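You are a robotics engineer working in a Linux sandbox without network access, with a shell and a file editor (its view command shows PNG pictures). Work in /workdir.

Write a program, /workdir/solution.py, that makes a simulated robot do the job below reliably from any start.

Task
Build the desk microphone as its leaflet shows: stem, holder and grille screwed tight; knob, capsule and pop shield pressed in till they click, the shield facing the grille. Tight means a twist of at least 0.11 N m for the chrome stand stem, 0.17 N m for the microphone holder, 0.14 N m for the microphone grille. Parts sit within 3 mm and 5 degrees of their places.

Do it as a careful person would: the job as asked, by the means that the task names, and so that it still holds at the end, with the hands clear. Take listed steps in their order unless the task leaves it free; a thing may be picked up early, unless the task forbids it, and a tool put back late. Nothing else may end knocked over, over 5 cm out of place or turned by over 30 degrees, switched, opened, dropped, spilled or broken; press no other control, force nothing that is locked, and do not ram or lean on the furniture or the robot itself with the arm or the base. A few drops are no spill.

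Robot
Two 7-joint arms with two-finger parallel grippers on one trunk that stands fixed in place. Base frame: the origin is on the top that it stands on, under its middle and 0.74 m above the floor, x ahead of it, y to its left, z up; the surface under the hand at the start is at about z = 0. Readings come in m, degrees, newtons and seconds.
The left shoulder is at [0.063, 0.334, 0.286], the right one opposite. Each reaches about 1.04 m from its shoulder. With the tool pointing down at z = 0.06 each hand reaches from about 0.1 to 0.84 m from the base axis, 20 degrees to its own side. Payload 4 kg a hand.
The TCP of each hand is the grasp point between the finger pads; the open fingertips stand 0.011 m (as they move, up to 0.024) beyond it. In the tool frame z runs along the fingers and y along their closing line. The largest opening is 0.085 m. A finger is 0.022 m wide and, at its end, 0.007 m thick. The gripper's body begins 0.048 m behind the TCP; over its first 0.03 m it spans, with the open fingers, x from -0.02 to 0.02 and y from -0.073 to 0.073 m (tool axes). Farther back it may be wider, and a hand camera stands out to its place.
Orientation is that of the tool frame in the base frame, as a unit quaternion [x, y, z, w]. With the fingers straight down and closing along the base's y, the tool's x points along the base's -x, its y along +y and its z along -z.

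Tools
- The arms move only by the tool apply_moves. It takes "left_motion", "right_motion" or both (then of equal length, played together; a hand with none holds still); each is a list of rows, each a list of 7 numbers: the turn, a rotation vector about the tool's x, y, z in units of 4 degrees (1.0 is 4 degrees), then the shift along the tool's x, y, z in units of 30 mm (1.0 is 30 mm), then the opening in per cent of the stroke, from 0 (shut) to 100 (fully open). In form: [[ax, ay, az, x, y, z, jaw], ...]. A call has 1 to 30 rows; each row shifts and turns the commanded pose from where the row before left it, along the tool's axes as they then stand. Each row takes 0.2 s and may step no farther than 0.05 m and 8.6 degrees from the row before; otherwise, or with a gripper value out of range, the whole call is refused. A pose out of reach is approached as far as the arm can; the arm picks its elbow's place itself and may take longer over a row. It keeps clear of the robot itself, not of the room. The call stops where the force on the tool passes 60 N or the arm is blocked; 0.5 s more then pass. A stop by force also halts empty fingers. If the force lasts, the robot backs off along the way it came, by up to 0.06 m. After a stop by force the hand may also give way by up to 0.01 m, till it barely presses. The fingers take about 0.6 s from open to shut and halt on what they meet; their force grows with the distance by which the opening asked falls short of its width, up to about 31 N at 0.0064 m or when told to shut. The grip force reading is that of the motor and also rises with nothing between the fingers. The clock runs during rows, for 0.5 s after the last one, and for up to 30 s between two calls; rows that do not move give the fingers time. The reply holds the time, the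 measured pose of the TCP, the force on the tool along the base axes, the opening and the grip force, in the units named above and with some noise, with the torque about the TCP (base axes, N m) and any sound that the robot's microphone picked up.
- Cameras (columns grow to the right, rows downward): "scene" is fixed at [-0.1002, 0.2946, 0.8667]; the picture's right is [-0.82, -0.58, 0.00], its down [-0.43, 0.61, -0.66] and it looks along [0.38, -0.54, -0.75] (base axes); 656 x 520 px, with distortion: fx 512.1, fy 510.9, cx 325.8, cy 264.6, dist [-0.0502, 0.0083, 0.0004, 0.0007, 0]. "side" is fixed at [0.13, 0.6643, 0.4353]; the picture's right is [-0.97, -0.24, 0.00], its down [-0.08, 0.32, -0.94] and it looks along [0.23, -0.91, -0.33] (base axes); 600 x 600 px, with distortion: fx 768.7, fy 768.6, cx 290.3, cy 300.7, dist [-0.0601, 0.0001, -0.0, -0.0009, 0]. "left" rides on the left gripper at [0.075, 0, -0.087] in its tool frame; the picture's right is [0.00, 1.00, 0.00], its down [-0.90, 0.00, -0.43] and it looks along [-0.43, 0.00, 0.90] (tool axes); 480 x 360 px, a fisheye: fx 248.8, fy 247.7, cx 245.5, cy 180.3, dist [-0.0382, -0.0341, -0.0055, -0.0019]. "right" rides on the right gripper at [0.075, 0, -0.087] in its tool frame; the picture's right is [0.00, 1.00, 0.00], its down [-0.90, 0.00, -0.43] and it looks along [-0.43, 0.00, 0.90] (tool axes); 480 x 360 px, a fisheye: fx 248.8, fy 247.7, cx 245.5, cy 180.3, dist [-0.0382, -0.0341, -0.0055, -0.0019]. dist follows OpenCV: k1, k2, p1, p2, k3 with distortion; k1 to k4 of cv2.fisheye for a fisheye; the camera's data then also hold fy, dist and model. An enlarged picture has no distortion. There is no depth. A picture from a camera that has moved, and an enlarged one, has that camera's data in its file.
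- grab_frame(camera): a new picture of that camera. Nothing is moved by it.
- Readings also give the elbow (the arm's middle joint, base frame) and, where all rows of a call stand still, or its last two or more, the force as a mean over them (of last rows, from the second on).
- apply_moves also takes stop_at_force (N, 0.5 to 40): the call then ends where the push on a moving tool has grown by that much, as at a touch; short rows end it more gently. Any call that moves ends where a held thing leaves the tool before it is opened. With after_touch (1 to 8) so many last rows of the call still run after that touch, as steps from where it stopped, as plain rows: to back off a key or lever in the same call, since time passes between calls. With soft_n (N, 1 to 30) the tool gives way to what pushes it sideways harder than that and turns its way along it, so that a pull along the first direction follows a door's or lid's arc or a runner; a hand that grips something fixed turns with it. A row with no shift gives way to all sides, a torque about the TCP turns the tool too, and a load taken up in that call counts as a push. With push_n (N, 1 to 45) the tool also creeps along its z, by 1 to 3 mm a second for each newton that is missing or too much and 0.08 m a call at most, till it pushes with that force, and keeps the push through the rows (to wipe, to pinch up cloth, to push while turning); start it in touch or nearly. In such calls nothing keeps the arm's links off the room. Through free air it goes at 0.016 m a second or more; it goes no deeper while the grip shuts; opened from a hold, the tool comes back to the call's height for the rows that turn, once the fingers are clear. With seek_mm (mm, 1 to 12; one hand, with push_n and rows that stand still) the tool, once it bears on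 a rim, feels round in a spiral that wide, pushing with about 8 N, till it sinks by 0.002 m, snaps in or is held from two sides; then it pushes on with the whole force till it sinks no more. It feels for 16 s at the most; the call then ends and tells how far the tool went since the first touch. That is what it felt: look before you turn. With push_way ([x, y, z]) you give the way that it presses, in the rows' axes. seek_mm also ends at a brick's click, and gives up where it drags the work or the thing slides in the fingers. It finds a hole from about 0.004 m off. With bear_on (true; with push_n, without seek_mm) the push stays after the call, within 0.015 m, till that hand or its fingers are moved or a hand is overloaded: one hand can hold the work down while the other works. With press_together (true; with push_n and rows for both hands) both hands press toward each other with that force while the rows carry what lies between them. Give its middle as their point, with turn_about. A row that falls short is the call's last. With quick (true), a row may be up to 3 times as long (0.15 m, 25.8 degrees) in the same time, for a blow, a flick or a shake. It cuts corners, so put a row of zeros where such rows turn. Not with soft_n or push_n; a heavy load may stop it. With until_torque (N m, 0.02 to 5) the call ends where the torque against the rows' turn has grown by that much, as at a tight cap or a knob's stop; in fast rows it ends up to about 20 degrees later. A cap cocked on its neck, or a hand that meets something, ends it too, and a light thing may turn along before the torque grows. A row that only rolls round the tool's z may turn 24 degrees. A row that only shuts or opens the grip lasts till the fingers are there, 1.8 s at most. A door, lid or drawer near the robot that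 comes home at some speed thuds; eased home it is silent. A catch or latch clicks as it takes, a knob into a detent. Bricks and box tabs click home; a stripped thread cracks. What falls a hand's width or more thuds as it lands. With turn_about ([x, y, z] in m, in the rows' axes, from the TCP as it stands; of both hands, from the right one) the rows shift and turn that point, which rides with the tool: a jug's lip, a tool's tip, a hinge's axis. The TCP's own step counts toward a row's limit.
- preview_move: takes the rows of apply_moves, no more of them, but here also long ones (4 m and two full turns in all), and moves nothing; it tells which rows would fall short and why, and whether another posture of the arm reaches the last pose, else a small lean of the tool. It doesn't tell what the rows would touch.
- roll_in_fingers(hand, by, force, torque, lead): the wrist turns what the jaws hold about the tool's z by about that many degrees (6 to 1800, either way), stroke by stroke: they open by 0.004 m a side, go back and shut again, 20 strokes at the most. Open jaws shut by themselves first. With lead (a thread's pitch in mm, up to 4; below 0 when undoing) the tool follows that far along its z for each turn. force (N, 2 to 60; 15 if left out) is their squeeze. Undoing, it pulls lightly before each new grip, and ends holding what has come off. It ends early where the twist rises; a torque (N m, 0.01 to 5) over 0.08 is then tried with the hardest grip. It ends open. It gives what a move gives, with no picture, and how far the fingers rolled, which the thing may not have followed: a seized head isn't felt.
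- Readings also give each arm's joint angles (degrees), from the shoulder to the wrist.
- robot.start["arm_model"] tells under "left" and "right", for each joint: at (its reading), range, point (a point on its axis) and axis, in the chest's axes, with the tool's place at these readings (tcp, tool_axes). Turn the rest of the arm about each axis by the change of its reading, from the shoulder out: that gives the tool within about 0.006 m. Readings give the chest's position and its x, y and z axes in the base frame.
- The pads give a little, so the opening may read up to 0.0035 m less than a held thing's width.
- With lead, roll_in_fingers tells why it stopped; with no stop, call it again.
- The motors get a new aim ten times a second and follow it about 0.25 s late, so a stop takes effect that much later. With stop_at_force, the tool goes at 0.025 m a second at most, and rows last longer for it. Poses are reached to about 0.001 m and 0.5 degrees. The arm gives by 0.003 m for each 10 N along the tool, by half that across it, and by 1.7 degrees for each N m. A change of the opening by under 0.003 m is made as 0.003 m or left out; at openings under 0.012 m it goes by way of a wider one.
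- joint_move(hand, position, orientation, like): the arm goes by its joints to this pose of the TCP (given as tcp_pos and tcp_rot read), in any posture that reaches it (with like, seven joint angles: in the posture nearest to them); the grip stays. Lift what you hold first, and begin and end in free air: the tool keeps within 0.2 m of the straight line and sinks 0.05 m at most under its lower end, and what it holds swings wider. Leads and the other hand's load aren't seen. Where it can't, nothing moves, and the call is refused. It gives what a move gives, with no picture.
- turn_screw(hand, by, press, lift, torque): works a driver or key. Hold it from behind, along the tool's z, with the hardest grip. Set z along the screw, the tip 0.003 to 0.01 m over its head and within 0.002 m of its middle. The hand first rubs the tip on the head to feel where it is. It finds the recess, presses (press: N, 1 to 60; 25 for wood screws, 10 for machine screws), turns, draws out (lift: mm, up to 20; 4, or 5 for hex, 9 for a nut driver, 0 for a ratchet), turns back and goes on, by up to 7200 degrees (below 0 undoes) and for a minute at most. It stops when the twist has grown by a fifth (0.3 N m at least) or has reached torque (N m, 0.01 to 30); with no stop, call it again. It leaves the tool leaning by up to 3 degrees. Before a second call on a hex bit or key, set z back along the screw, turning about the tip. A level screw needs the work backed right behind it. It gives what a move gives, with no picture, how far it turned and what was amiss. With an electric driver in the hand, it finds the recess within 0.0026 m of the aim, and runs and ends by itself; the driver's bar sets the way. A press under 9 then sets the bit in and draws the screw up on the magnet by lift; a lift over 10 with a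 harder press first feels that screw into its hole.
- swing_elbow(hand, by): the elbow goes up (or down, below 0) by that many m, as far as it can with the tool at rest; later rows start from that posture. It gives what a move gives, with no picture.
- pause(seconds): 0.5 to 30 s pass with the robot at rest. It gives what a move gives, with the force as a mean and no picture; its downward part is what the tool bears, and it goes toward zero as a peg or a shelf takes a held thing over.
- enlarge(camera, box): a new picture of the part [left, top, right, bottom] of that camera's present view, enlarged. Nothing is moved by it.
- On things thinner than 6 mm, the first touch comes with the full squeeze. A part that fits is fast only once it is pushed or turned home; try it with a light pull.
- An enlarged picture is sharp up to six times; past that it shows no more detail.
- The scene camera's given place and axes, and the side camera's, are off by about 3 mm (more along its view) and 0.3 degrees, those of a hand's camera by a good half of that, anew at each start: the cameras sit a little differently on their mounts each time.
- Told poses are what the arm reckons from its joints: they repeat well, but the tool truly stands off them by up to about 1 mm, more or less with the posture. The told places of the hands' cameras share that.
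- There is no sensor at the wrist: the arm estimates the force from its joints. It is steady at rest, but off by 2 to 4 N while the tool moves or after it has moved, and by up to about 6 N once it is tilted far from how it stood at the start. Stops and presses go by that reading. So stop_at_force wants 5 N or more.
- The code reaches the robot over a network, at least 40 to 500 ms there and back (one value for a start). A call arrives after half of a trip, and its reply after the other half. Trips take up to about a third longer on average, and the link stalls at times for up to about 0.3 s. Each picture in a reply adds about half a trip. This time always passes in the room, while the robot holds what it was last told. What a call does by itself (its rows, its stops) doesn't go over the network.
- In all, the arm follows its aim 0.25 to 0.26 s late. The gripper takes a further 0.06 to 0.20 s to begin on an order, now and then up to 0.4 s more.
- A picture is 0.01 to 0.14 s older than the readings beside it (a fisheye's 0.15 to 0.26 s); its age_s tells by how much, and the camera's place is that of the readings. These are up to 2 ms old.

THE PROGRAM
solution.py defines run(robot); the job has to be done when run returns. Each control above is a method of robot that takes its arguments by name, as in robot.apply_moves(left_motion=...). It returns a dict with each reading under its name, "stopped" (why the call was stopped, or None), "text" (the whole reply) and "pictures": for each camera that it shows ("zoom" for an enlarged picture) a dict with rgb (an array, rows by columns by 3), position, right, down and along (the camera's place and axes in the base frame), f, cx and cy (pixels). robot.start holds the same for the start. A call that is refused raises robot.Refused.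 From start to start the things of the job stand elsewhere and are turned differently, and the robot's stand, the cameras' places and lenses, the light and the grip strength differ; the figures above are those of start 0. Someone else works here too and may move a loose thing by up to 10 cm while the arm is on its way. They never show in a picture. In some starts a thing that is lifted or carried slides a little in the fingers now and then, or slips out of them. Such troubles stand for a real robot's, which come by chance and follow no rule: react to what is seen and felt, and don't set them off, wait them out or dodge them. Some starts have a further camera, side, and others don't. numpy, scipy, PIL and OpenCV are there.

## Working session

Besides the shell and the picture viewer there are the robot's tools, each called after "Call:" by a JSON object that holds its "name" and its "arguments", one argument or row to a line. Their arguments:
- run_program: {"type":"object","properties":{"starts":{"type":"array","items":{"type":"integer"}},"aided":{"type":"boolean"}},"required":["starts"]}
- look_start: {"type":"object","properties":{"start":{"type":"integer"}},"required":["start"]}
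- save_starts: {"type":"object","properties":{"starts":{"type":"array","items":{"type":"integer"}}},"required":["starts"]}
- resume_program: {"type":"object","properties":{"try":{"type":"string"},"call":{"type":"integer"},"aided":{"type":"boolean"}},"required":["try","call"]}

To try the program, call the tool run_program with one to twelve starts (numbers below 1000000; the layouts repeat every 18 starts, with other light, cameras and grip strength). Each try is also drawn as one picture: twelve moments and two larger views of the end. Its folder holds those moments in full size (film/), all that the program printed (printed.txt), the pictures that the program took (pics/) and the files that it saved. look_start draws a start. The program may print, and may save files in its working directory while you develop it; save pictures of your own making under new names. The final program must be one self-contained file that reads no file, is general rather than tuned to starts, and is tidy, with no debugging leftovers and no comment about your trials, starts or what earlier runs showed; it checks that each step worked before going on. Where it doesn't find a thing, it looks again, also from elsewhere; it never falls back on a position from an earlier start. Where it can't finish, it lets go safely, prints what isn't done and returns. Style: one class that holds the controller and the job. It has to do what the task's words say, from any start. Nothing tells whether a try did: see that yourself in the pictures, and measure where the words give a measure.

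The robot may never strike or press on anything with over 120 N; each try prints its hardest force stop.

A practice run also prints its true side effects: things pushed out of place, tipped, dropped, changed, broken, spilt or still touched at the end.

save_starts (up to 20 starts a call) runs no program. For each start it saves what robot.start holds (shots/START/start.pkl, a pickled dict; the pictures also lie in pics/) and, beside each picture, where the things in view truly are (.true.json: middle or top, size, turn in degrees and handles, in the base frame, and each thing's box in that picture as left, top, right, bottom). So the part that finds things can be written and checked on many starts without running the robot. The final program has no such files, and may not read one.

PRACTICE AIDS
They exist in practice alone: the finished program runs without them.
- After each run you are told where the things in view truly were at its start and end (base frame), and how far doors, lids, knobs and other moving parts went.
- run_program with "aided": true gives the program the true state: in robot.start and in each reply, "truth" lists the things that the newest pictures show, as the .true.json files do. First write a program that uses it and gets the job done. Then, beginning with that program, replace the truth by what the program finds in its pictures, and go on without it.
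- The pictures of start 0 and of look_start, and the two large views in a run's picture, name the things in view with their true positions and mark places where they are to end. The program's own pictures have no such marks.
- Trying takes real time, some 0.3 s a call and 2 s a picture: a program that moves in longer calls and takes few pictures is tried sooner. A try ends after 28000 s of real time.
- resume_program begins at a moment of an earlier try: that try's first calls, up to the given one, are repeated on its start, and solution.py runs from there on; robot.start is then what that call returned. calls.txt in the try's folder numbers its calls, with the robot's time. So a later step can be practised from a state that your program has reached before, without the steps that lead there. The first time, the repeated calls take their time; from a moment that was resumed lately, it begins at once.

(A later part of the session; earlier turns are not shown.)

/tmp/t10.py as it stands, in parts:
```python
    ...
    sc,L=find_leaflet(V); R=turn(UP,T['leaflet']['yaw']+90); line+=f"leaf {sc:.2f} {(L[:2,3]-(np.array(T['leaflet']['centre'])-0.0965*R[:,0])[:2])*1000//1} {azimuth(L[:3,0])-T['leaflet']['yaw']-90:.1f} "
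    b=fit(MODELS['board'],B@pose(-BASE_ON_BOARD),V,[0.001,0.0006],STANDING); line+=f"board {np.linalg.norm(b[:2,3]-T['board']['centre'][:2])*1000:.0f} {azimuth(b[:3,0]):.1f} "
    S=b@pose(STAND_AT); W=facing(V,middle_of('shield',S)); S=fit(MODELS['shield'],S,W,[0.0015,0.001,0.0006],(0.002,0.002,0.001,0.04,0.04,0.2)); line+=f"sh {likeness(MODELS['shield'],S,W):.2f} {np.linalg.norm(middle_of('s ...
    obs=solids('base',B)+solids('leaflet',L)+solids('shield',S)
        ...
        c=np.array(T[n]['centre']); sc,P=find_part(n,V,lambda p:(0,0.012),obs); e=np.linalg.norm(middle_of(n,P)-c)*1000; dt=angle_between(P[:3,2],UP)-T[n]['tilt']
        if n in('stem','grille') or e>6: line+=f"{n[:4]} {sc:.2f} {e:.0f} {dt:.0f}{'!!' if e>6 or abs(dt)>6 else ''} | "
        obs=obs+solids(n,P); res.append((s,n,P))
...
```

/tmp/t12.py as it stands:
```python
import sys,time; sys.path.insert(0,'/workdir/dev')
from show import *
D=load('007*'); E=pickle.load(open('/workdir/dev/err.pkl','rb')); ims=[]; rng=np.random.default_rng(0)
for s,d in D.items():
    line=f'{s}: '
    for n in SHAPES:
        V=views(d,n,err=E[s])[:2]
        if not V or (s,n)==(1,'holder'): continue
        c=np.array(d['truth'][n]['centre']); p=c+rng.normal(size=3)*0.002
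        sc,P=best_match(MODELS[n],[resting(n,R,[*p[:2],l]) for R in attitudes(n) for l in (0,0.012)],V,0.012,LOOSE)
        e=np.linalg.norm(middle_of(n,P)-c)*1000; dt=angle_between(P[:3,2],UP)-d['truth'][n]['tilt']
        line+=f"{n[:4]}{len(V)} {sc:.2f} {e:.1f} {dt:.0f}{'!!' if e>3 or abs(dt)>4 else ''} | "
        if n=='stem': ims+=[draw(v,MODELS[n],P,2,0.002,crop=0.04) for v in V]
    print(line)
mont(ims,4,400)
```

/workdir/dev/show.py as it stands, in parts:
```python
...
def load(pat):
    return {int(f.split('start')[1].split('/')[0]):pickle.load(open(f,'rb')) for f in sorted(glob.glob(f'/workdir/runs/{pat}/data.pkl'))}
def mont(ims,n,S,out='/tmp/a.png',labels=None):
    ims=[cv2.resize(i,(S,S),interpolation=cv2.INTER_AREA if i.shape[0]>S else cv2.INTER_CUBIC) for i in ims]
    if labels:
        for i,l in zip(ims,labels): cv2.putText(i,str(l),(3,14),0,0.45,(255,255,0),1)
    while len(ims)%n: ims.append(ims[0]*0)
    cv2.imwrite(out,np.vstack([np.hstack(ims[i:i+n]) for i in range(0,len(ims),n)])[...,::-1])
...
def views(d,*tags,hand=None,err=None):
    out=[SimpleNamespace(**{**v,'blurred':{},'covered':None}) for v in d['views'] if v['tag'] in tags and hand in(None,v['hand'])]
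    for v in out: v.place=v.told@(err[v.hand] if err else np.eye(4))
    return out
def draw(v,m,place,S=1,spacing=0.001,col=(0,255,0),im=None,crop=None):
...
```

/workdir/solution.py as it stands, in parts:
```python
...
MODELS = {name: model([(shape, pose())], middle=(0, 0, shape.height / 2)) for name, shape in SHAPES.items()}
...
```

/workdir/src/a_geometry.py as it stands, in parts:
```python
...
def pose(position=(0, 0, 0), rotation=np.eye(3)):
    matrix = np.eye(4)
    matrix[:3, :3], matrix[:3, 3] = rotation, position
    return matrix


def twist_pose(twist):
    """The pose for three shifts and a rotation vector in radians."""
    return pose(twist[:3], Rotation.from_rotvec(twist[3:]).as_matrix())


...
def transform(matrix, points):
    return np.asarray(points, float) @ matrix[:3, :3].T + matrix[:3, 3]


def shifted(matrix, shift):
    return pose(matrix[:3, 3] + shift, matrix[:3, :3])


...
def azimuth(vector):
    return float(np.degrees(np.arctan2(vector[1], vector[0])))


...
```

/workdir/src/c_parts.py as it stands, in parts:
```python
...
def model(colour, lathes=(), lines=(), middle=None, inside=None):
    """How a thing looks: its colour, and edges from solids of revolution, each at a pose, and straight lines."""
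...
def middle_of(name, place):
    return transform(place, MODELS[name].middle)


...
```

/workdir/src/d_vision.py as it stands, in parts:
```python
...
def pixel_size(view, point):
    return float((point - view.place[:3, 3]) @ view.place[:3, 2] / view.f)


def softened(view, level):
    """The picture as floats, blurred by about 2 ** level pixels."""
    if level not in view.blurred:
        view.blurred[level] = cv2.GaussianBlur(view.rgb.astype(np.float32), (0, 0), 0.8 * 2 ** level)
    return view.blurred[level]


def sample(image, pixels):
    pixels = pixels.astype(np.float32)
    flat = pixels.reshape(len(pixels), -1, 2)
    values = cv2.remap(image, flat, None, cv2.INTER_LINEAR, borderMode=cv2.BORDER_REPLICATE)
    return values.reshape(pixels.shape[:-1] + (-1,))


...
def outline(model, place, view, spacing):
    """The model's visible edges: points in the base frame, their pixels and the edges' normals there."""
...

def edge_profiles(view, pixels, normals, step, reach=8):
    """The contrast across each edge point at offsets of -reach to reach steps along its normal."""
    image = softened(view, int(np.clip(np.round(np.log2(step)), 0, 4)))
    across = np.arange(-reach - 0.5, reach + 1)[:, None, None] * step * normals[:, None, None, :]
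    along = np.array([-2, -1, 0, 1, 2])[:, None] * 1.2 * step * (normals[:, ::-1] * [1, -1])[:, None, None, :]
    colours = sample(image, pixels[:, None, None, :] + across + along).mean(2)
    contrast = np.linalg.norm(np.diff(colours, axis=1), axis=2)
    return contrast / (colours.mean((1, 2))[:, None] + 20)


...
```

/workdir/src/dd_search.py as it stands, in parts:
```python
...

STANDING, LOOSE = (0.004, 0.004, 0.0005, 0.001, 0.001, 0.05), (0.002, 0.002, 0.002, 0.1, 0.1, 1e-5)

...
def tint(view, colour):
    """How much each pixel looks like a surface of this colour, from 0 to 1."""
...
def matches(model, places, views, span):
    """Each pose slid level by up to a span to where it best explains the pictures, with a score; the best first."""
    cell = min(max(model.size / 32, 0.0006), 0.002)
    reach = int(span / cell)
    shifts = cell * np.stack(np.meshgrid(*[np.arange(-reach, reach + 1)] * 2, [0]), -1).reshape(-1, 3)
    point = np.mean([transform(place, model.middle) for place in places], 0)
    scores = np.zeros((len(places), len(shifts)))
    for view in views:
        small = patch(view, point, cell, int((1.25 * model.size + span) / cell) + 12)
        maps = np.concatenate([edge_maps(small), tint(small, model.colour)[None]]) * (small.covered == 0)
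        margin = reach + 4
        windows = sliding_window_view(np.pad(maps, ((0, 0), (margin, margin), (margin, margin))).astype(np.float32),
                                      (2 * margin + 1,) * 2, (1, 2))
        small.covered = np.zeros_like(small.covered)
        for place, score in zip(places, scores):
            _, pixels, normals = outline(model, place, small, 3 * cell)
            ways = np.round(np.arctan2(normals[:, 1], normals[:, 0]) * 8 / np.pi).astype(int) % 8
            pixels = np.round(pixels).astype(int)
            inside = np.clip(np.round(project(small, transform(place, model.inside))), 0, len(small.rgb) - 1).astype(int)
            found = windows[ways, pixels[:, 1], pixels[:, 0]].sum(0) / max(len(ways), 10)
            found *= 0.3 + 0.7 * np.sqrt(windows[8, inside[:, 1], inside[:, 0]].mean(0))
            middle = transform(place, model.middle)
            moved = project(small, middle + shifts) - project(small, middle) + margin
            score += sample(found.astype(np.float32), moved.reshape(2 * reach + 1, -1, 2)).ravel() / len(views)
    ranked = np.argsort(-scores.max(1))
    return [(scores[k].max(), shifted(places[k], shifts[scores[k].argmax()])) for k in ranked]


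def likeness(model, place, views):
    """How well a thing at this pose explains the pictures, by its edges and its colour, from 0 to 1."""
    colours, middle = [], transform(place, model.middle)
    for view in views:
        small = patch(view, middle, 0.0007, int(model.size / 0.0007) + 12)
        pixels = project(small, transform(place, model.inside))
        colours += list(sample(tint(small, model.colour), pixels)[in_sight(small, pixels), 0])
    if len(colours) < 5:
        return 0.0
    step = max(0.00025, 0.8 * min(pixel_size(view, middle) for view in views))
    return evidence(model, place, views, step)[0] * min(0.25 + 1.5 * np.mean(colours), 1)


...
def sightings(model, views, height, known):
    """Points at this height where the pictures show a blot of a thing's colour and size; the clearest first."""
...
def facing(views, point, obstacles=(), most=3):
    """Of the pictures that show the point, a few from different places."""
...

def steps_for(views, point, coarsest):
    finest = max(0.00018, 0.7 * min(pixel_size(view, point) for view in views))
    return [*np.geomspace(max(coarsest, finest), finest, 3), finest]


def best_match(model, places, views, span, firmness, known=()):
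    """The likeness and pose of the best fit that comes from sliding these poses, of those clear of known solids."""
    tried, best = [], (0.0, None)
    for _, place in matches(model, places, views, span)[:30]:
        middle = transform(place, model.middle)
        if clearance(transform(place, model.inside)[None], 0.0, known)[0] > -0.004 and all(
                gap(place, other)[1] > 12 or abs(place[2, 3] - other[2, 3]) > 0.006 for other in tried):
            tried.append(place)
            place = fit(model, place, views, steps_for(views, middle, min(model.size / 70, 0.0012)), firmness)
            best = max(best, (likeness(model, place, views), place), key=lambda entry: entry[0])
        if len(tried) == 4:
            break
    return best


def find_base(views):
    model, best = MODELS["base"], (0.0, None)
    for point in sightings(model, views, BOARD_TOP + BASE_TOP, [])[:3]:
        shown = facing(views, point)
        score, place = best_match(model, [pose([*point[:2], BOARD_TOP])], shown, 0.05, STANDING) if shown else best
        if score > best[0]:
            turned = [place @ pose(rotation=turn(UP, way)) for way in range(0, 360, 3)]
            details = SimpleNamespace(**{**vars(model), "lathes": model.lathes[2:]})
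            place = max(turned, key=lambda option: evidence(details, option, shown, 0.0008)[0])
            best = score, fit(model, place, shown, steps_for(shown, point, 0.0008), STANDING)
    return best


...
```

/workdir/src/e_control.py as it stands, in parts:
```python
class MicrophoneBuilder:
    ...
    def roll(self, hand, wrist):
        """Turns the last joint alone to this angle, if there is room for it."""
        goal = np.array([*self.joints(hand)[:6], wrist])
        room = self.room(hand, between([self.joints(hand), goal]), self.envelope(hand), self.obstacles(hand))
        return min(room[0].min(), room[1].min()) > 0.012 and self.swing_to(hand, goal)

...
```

View /tmp/a.png

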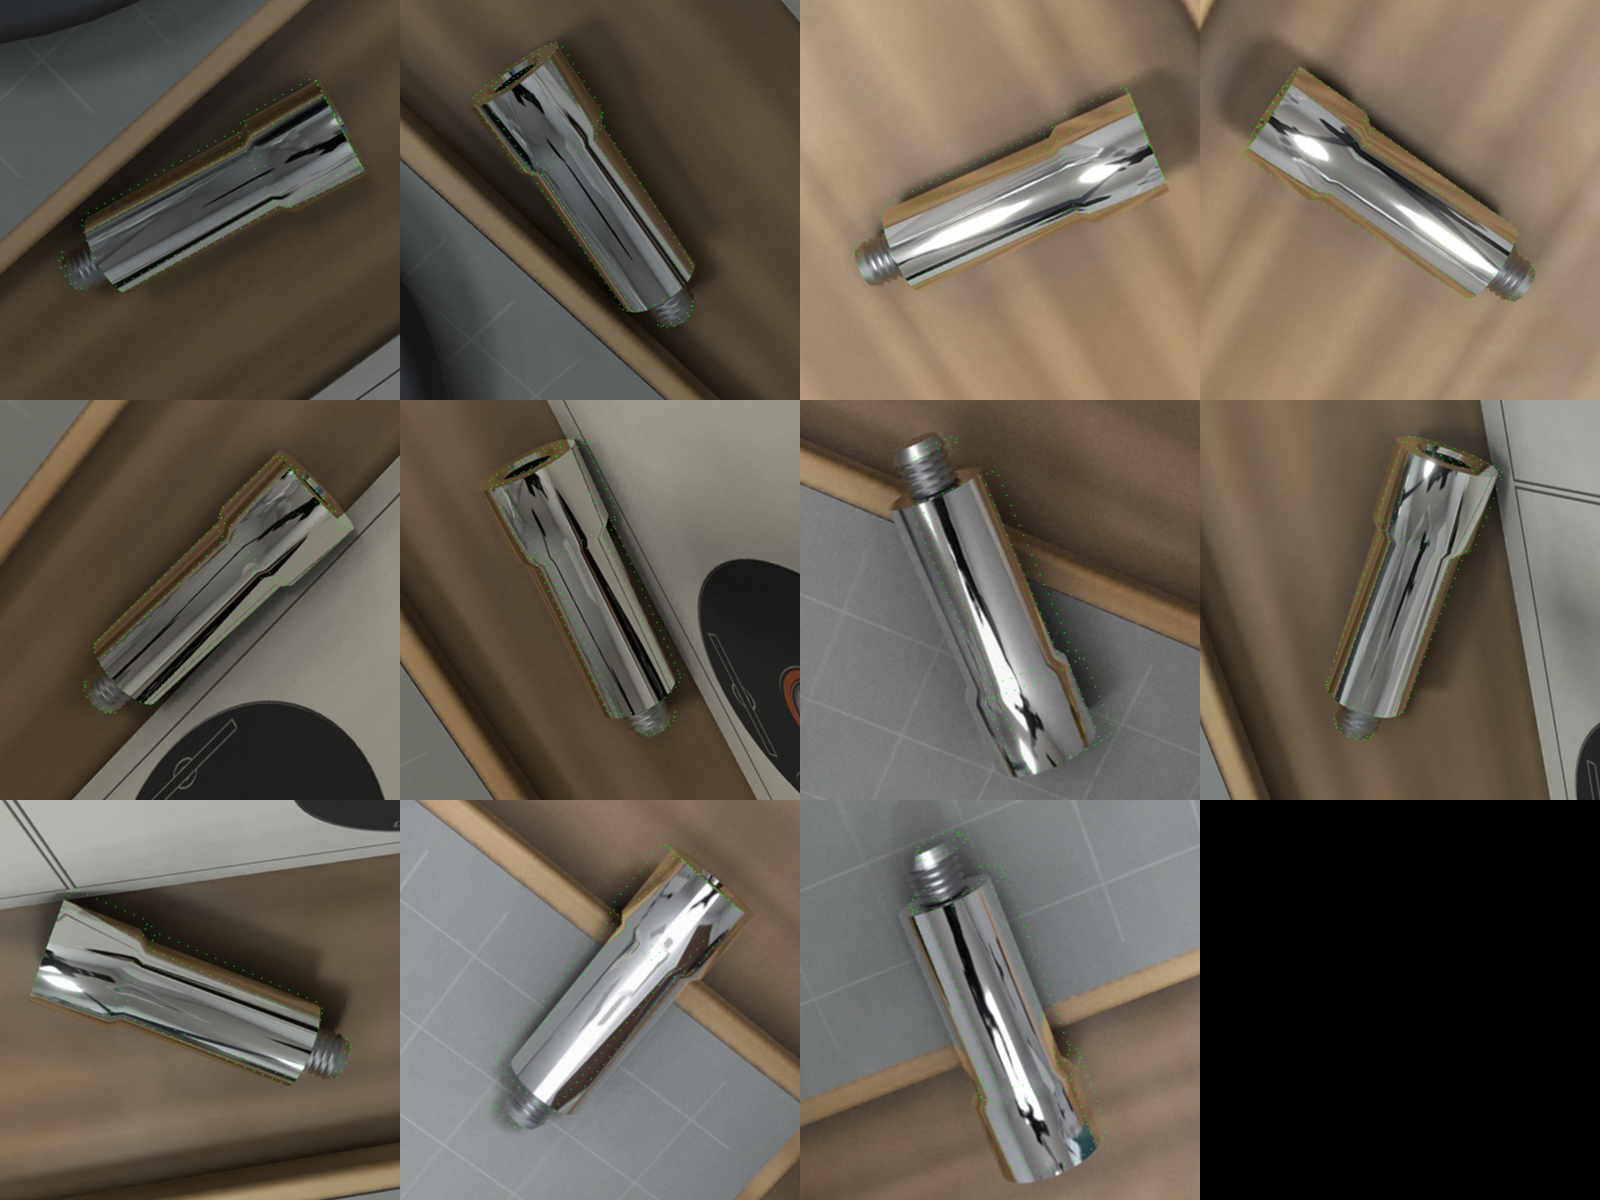

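```bash
cd /workdir && python3 - <<'E'
s=open('src/d_vision.py').read()
s=s[:s.index("def edge_profiles(")]+'''def edge_profiles(view, pixels, normals, step, reach):
    """How clearly a crisp edge, faint or strong, runs along each point at -reach to reach steps along its normal."""
    image = softened(view, int(np.clip(np.round(np.log2(step)), 0, 4)))
    across = np.arange(-reach - 2.5, reach + 3)[:, None, None] * step * normals[:, None, None, :]
    along = np.array([-2, -1, 0, 1, 2])[:, None] * 1.4 * step * (normals[:, ::-1] * [1, -1])[:, None, None, :]
    colours = sample(image, pixels[:, None, None, :] + across + along)
    mean = colours.mean(2)
    contrast = np.linalg.norm(np.diff(mean, axis=1), axis=2)
    ragged = np.linalg.norm(np.diff(colours - mean[:, :, None], axis=1), axis=3).mean(2)
    ridge = np.maximum(contrast[:, 2:-2] - (contrast[:, :-4] + contrast[:, 4:]) / 2, 0)
    floor = 0.006 * (mean.mean((1, 2))[:, None] + 20) + 0.7 * ragged[:, 2:-2]
    crest = np.maximum(np.maximum(ridge, np.roll(ridge, 1, 1)), np.roll(ridge, -1, 1))
    return ridge / (crest + 1e-6) * crest ** 2 / (crest ** 2 + floor ** 2)


def edge_equations(model, place, views, step_size, reach, spacing):
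    """Edge profiles, and how each edge moves, in steps, with the model's pose and with the camera's mount."""
    profiles, moves = [np.zeros((0, 2 * reach + 1))], [np.zeros((0, 12))]
    middle = transform(place, model.middle)
    for view in views:
        points, pixels, normals = outline(model, place, view, spacing)
        if len(points):
            step = max(step_size / pixel_size(view, middle), 0.7)
            local = (points - view.place[:3, 3]) @ view.place[:3, :3]
            slope = np.column_stack([normals, -(normals * local[:, :2]).sum(1) / local[:, 2]]) * view.f / local[:, 2:] / step
            pull = slope @ view.place[:3, :3].T
            profiles.append(edge_profiles(view, pixels, normals, step, reach))
            moves.append(np.hstack([pull, np.cross(points - middle, pull), -slope, -np.cross(local, slope)]))
    return np.vstack(profiles), np.vstack(moves)


def best_change(profiles, moves, spread, centre):
    """The change, of about this spread round the centre, that lays the most edge points on edges."""
    random = np.random.default_rng(0)
    profiles = np.pad(cv2.GaussianBlur(profiles, (5, 1), 0.8), ((0, 0), (1, 1)), constant_values=profiles.mean())
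    rows, last = np.arange(len(profiles)) * profiles.shape[1], profiles.shape[1] - 1
    changes = np.vstack([np.zeros(len(spread)), centre + random.normal(size=(1200, len(spread))) * spread])
    for scale in (0.4, 0.25, 0.15, 0.08, 0.04, 0):
        columns = np.clip(changes @ moves.T + last / 2 + 0.5, 0, last).astype(int)
        scores = profiles.ravel()[rows + columns].mean(1) - 0.004 * (((changes - centre) / spread) ** 2).sum(1)
        best = changes[np.argsort(-scores)[:12 + int(60 * scale)]]
        noise = random.normal(size=(700, len(spread))) * (random.random((700, len(spread))) < 0.6)
        changes = np.vstack([best, best[np.arange(700) % len(best)] + scale * noise * spread])
    return best[0]


def fit(model, place, views, spread, axes=np.eye(3), mount_spread=None, coarsest=0.0004):
    """Pulls a model onto the edges in the pictures.

    The spread is how far each shift and turn (in radians) about the given axes may be off. With a mount_spread
    the camera's mount is corrected as well, in the views themselves.
    """
    if not views:
        return place
    finest = max(0.00018, 0.7 * min(pixel_size(view, transform(place, model.middle)) for view in views))
    spread, total = np.array([*spread, *(mount_spread or [1e-8] * 6)]), np.zeros(12)
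    for step_size, reach in zip([*np.geomspace(max(coarsest, finest), finest, 3), finest], (14, 14, 4, 3)):
        profiles, moves = edge_equations(model, place, views, step_size, reach, max(model.size / 22, 0.001))
        if len(profiles) < 12:
            break
        moves[:, :3], moves[:, 3:6] = moves[:, :3] @ axes, moves[:, 3:6] @ axes
        change = best_change(profiles, moves, spread, -total) if reach > 4 else np.zeros(12)
        offsets = np.arange(-reach, reach + 1)
        for _ in range(4):
            likely = profiles ** 2 * np.exp(-0.5 * ((offsets - (moves @ change)[:, None]) / 1.3) ** 2)
            mass = likely.sum(1) + 1e-12
            weight = mass / (mass + 0.3)
            change = np.linalg.solve(moves.T @ (moves * weight[:, None]) + np.diag(4 / spread ** 2),
                                     moves.T @ (weight * (likely @ offsets) / mass) - 4 * total / spread ** 2)
        total += change
        middle = transform(place, model.middle)
        place = pose(middle + axes @ change[:3], Rotation.from_rotvec(axes @ change[3:6]).as_matrix()) @ shifted(place, -middle)
        if mount_spread:
            for view in views:
                view.place, view.covered = view.place @ twist_pose(change[6:]), None
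    return place


def evidence(model, place, views, step_size=0.00025):
    """The share of the model's edges that the pictures show where it has them, beyond mere chance."""
    profiles = edge_equations(model, place, views, step_size, 7, max(model.size / 30, 0.001))[0]
    if len(profiles) < 12:
        return 0.0
    chance = cv2.dilate(profiles, np.ones((1, 2)))[:, [1, 2, 3, -3, -2, -1]].mean()
    return float(max(np.maximum(profiles[:, 7], 0.9 * profiles[:, [6, 8]].max(1)).mean() - 0.7 * chance, 0))
'''
open('src/d_vision.py','w').write(s)
s=open('src/dd_search.py').read()
s=s.replace(s[s.index("def steps_for("):s.index("def best_match(")],"")
s=s.replace("fit(model, place, views, steps_for(views, middle, min(model.size / 70, 0.0012)), firmness)","fit(model, place, views, spread, coarsest=min(model.size / 90, 0.001))").replace("span, firmness, known","span, spread, known")
s=s.replace("        middle = transform(place, model.middle)\n        if clearance","        if clearance")
s=s.replace("fit(model, place, shown, steps_for(shown, point, 0.0008), STANDING)","fit(model, place, shown, STANDING)").replace("shown, 0.0008)[0])","shown, 0.0008))").replace("views, step)[0] *","views, step) *")
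s=s.replace("(0.004, 0.004, 0.0005, 0.001, 0.001, 0.05), (0.002, 0.002, 0.002, 0.1, 0.1, 1e-5)","(0.002, 0.002, 0.0005, 0.001, 0.001, 0.02), (0.002, 0.002, 0.0012, 0.05, 0.05, 0.05)")
open('src/dd_search.py','w').write(s)
E
time python3 /tmp/t12.py
```

```text
0: body2 0.45 1.2 0 | knob1 0.77 0.5 0 | caps2 0.61 0.9 0 | hold2 0.80 0.9 0 | gril1 0.76 1.3 -0 | stem2 0.46 0.6 0 | 
1: ring2 0.70 1.7 1 | body2 0.63 1.5 0 | knob2 0.43 2.2 0 | gril2 0.42 2.9 -1 | stem2 0.53 1.3 0 | 
10: ring1 0.80 0.6 0 | body2 0.53 1.1 0 | caps2 0.63 2.0 1 | hold2 0.78 0.9 0 | gril1 0.40 10.4 3!! | stem2 0.43 0.3 0 | 
2: ring2 0.80 1.5 0 | body2 0.71 1.9 -0 | knob1 0.74 0.5 0 | caps1 0.63 1.8 1 | hold2 0.81 1.6 0 | gril1 0.65 3.1 -2!! | stem1 0.34 9.3 13!! | 
4: ring2 0.78 1.7 0 | body2 0.53 1.6 0 | knob2 0.72 1.5 0 | caps1 0.73 2.2 -0 | hold2 0.85 1.5 0 | gril2 0.63 1.8 -1 | stem2 0.47 1.6 0 | 
7: ring2 0.78 1.1 0 | body2 0.36 1.2 0 | caps2 0.60 0.5 1 | hold2 0.74 0.6 0 | stem2 0.49 1.1 0 | 
real	0m15.532s
user	0m26.664s
sys	0m0.427s
```

```bash
cd /workdir && python3 - <<'E'
s=open('/tmp/t10.py').read()
s=s.replace("V,[0.001,0.0006],STANDING)","V,STANDING)").replace("W=facing(V,middle_of('shield',S)); S=fit(MODELS['shield'],S,W,[0.0015,0.001,0.0006],(0.002,0.002,0.001,0.04,0.04,0.2))","W=facing(V,transform(S,(0,0,0.04)),most=2)+facing(V,transform(S,(0,0,0.2)),most=2); S=fit(MODELS['shield'],S,W,(0.003,0.003,0.001,0.03,0.03,0.1),coarsest=0.001)")
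s=s.replace("""line=f"{s}: base {sc:.2f} {np.linalg.norm(B[:2,3]-T['base']['centre'][:2])*1000:.0f} {azimuth(B[:3,0]):.1f} \"""","""line=f"{s}: base {sc:.2f} \"""")
s=s.replace("if n in('stem','grille') or e>6","if n in('stem','grille') or e>6 or sc<0.3")
open('/tmp/t10.py','w').write(s)
E
export OMP_NUM_THREADS=1 OPENBLAS_NUM_THREADS=1; python3 /tmp/t10.py 0 > /tmp/o1 2>&1 & python3 /tmp/t10.py 1 > /tmp/o2 2>&1; wait; cat /tmp/o1 /tmp/o2
```

```text
0: base 0.67 leaf 0.57 [-1. -1.] 0.4 board 1 -0.0 sh 0.60 1 | gril 0.61 1 -2 | stem 0.35 2 -2 |  14
10: base 0.67 leaf 0.56 [ 0. -1.] 0.1 board 1 0.1 sh 0.63 1 | knob 0.78 12 -177!! | gril 0.60 2 -3 | stem 0.43 4 -4 |  13
4: base 0.62 leaf 0.69 [-3. -1.] 0.2 board 3 0.0 sh 0.61 2 | gril 0.53 2 0 | stem 0.36 2 -1 |  16
21: base 0.59 leaf 0.56 [-2.  0.] -0.3 board 2 0.1 sh 0.55 3 | gril 0.48 1 -3 | stem 0.36 2 -1 |  13
24: base 0.66 leaf 0.56 [-1. -1.] 0.1 board 2 0.0 sh 0.61 1 | gril 0.48 2 -3 | stem 0.43 2 -1 |  17
27: base 0.69 leaf 0.57 [-1. -1.] -0.1 board 1 0.1 sh 0.59 1 | gril 0.41 15 4!! | stem 0.40 1 0 |  14
30: base 0.23 leaf 0.51 [-2. -1.] 0.1 board 925 -69.2 sh 0.00 858 | gril 0.51 1 -0 | stem 0.19 251 -88!! |  16
32: base 0.61 leaf 0.65 [-1.  0.] 0.3 board 1 0.1 sh 0.61 1 | hold 0.53 7 0!! | gril 0.50 2 -4 | stem 0.40 2 -0 |  9
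34: base 0.65 leaf 0.52 [ 0. -1.] 0.5 board 1 0.1 sh 0.62 1 | gril 0.56 2 -2 | stem 0.40 1 -3 |  12
1: base 0.61 leaf 0.45 [ 1. -2.] 0.3 board 0 -0.1 sh 0.58 1 | gril 0.48 2 -1 | stem 0.38 1 -0 |  14
2: base 0.63 leaf 0.66 [-2. -1.] -0.2 board 2 0.0 sh 0.61 2 | gril 0.60 3 -0 | stem 0.36 2 1 |  13
7: base 0.61 leaf 0.39 [ 0. -1.] -0.4 board 2 -0.2 sh 0.52 4 | gril 0.52 2 -1 | stem 0.38 14 -18!! |  11
23: base 0.53 leaf 0.54 [1. 0.] -0.1 board 1 0.1 sh 0.64 1 | gril 0.61 2 -1 | stem 0.39 1 2 |  17
26: base 0.67 leaf 0.63 [-1. -1.] 0.4 board 2 0.1 sh 0.57 2 | gril 0.55 1 -2 | stem 0.35 8 11!! |  14
29: base 0.64 leaf 0.51 [ 2. -1.] 0.5 board 1 0.1 sh 0.55 1 | gril 0.56 1 -2 | stem 0.31 9 -0!! |  14
31: base 0.66 leaf 0.61 [1. 0.] -0.2 board 0 -0.0 sh 0.63 1 | gril 0.61 2 -5 | stem 0.36 1 0 |  16
33: base 0.62 leaf 0.57 [1. 2.] -0.5 board 1 0.0 sh 0.51 1 | gril 0.54 2 -2 | stem 0.32 2 -0 |  14
35: base 0.63 leaf 0.56 [-2. -2.] -0.1 board 1 -0.0 sh 0.50 4 | gril 0.48 1 1 | stem 0.36 970 -14!! |  14
```

```bash
cd /workdir && cat > /tmp/t13.py <<'E'
import sys,time; sys.path.insert(0,'/workdir/dev')
from show import *
D=load('008*'); E=pickle.load(open('/workdir/dev/err.pkl','rb')); res=pickle.load(open('/tmp/res0.pkl','rb'))+pickle.load(open('/tmp/res1.pkl','rb'))
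V=views(D[30],'survey',err=E[30]); ims=[]
for v in V: v.robot=[]
print(sightings(MODELS['base'],V,0.032,[])[:6])
for k in (6,11): ims+=[V[k].rgb.copy(),(np.dstack([tint(V[k],'black')]*3)*255).astype(np.uint8)]
V=views(D[35],'survey',err=E[35]); P=[P for s,n,P in res if (s,n)==(35,'stem')][0]; print(P[:3,3])
for p in (middle_of('stem',P),np.array(D[35]['truth']['stem']['centre'])):
    v=facing(V,p)[0]; ims+=[draw(v,MODELS['stem'],P),(np.dstack([tint(v,'metal')]*3)*255).astype(np.uint8)]
mont(ims,4,350)
E
python3 /tmp/t13.py
```

```text
[array([0.637, 0.153, 0.032]), array([0.639, 0.238, 0.032]), array([ 0.267, -0.869,  0.032]), array([ 0.579, -0.08 ,  0.032]), array([0.266, 0.025, 0.032]), array([ 0.267, -0.183,  0.032])]
[ 0.343 -0.849  0.011]
```

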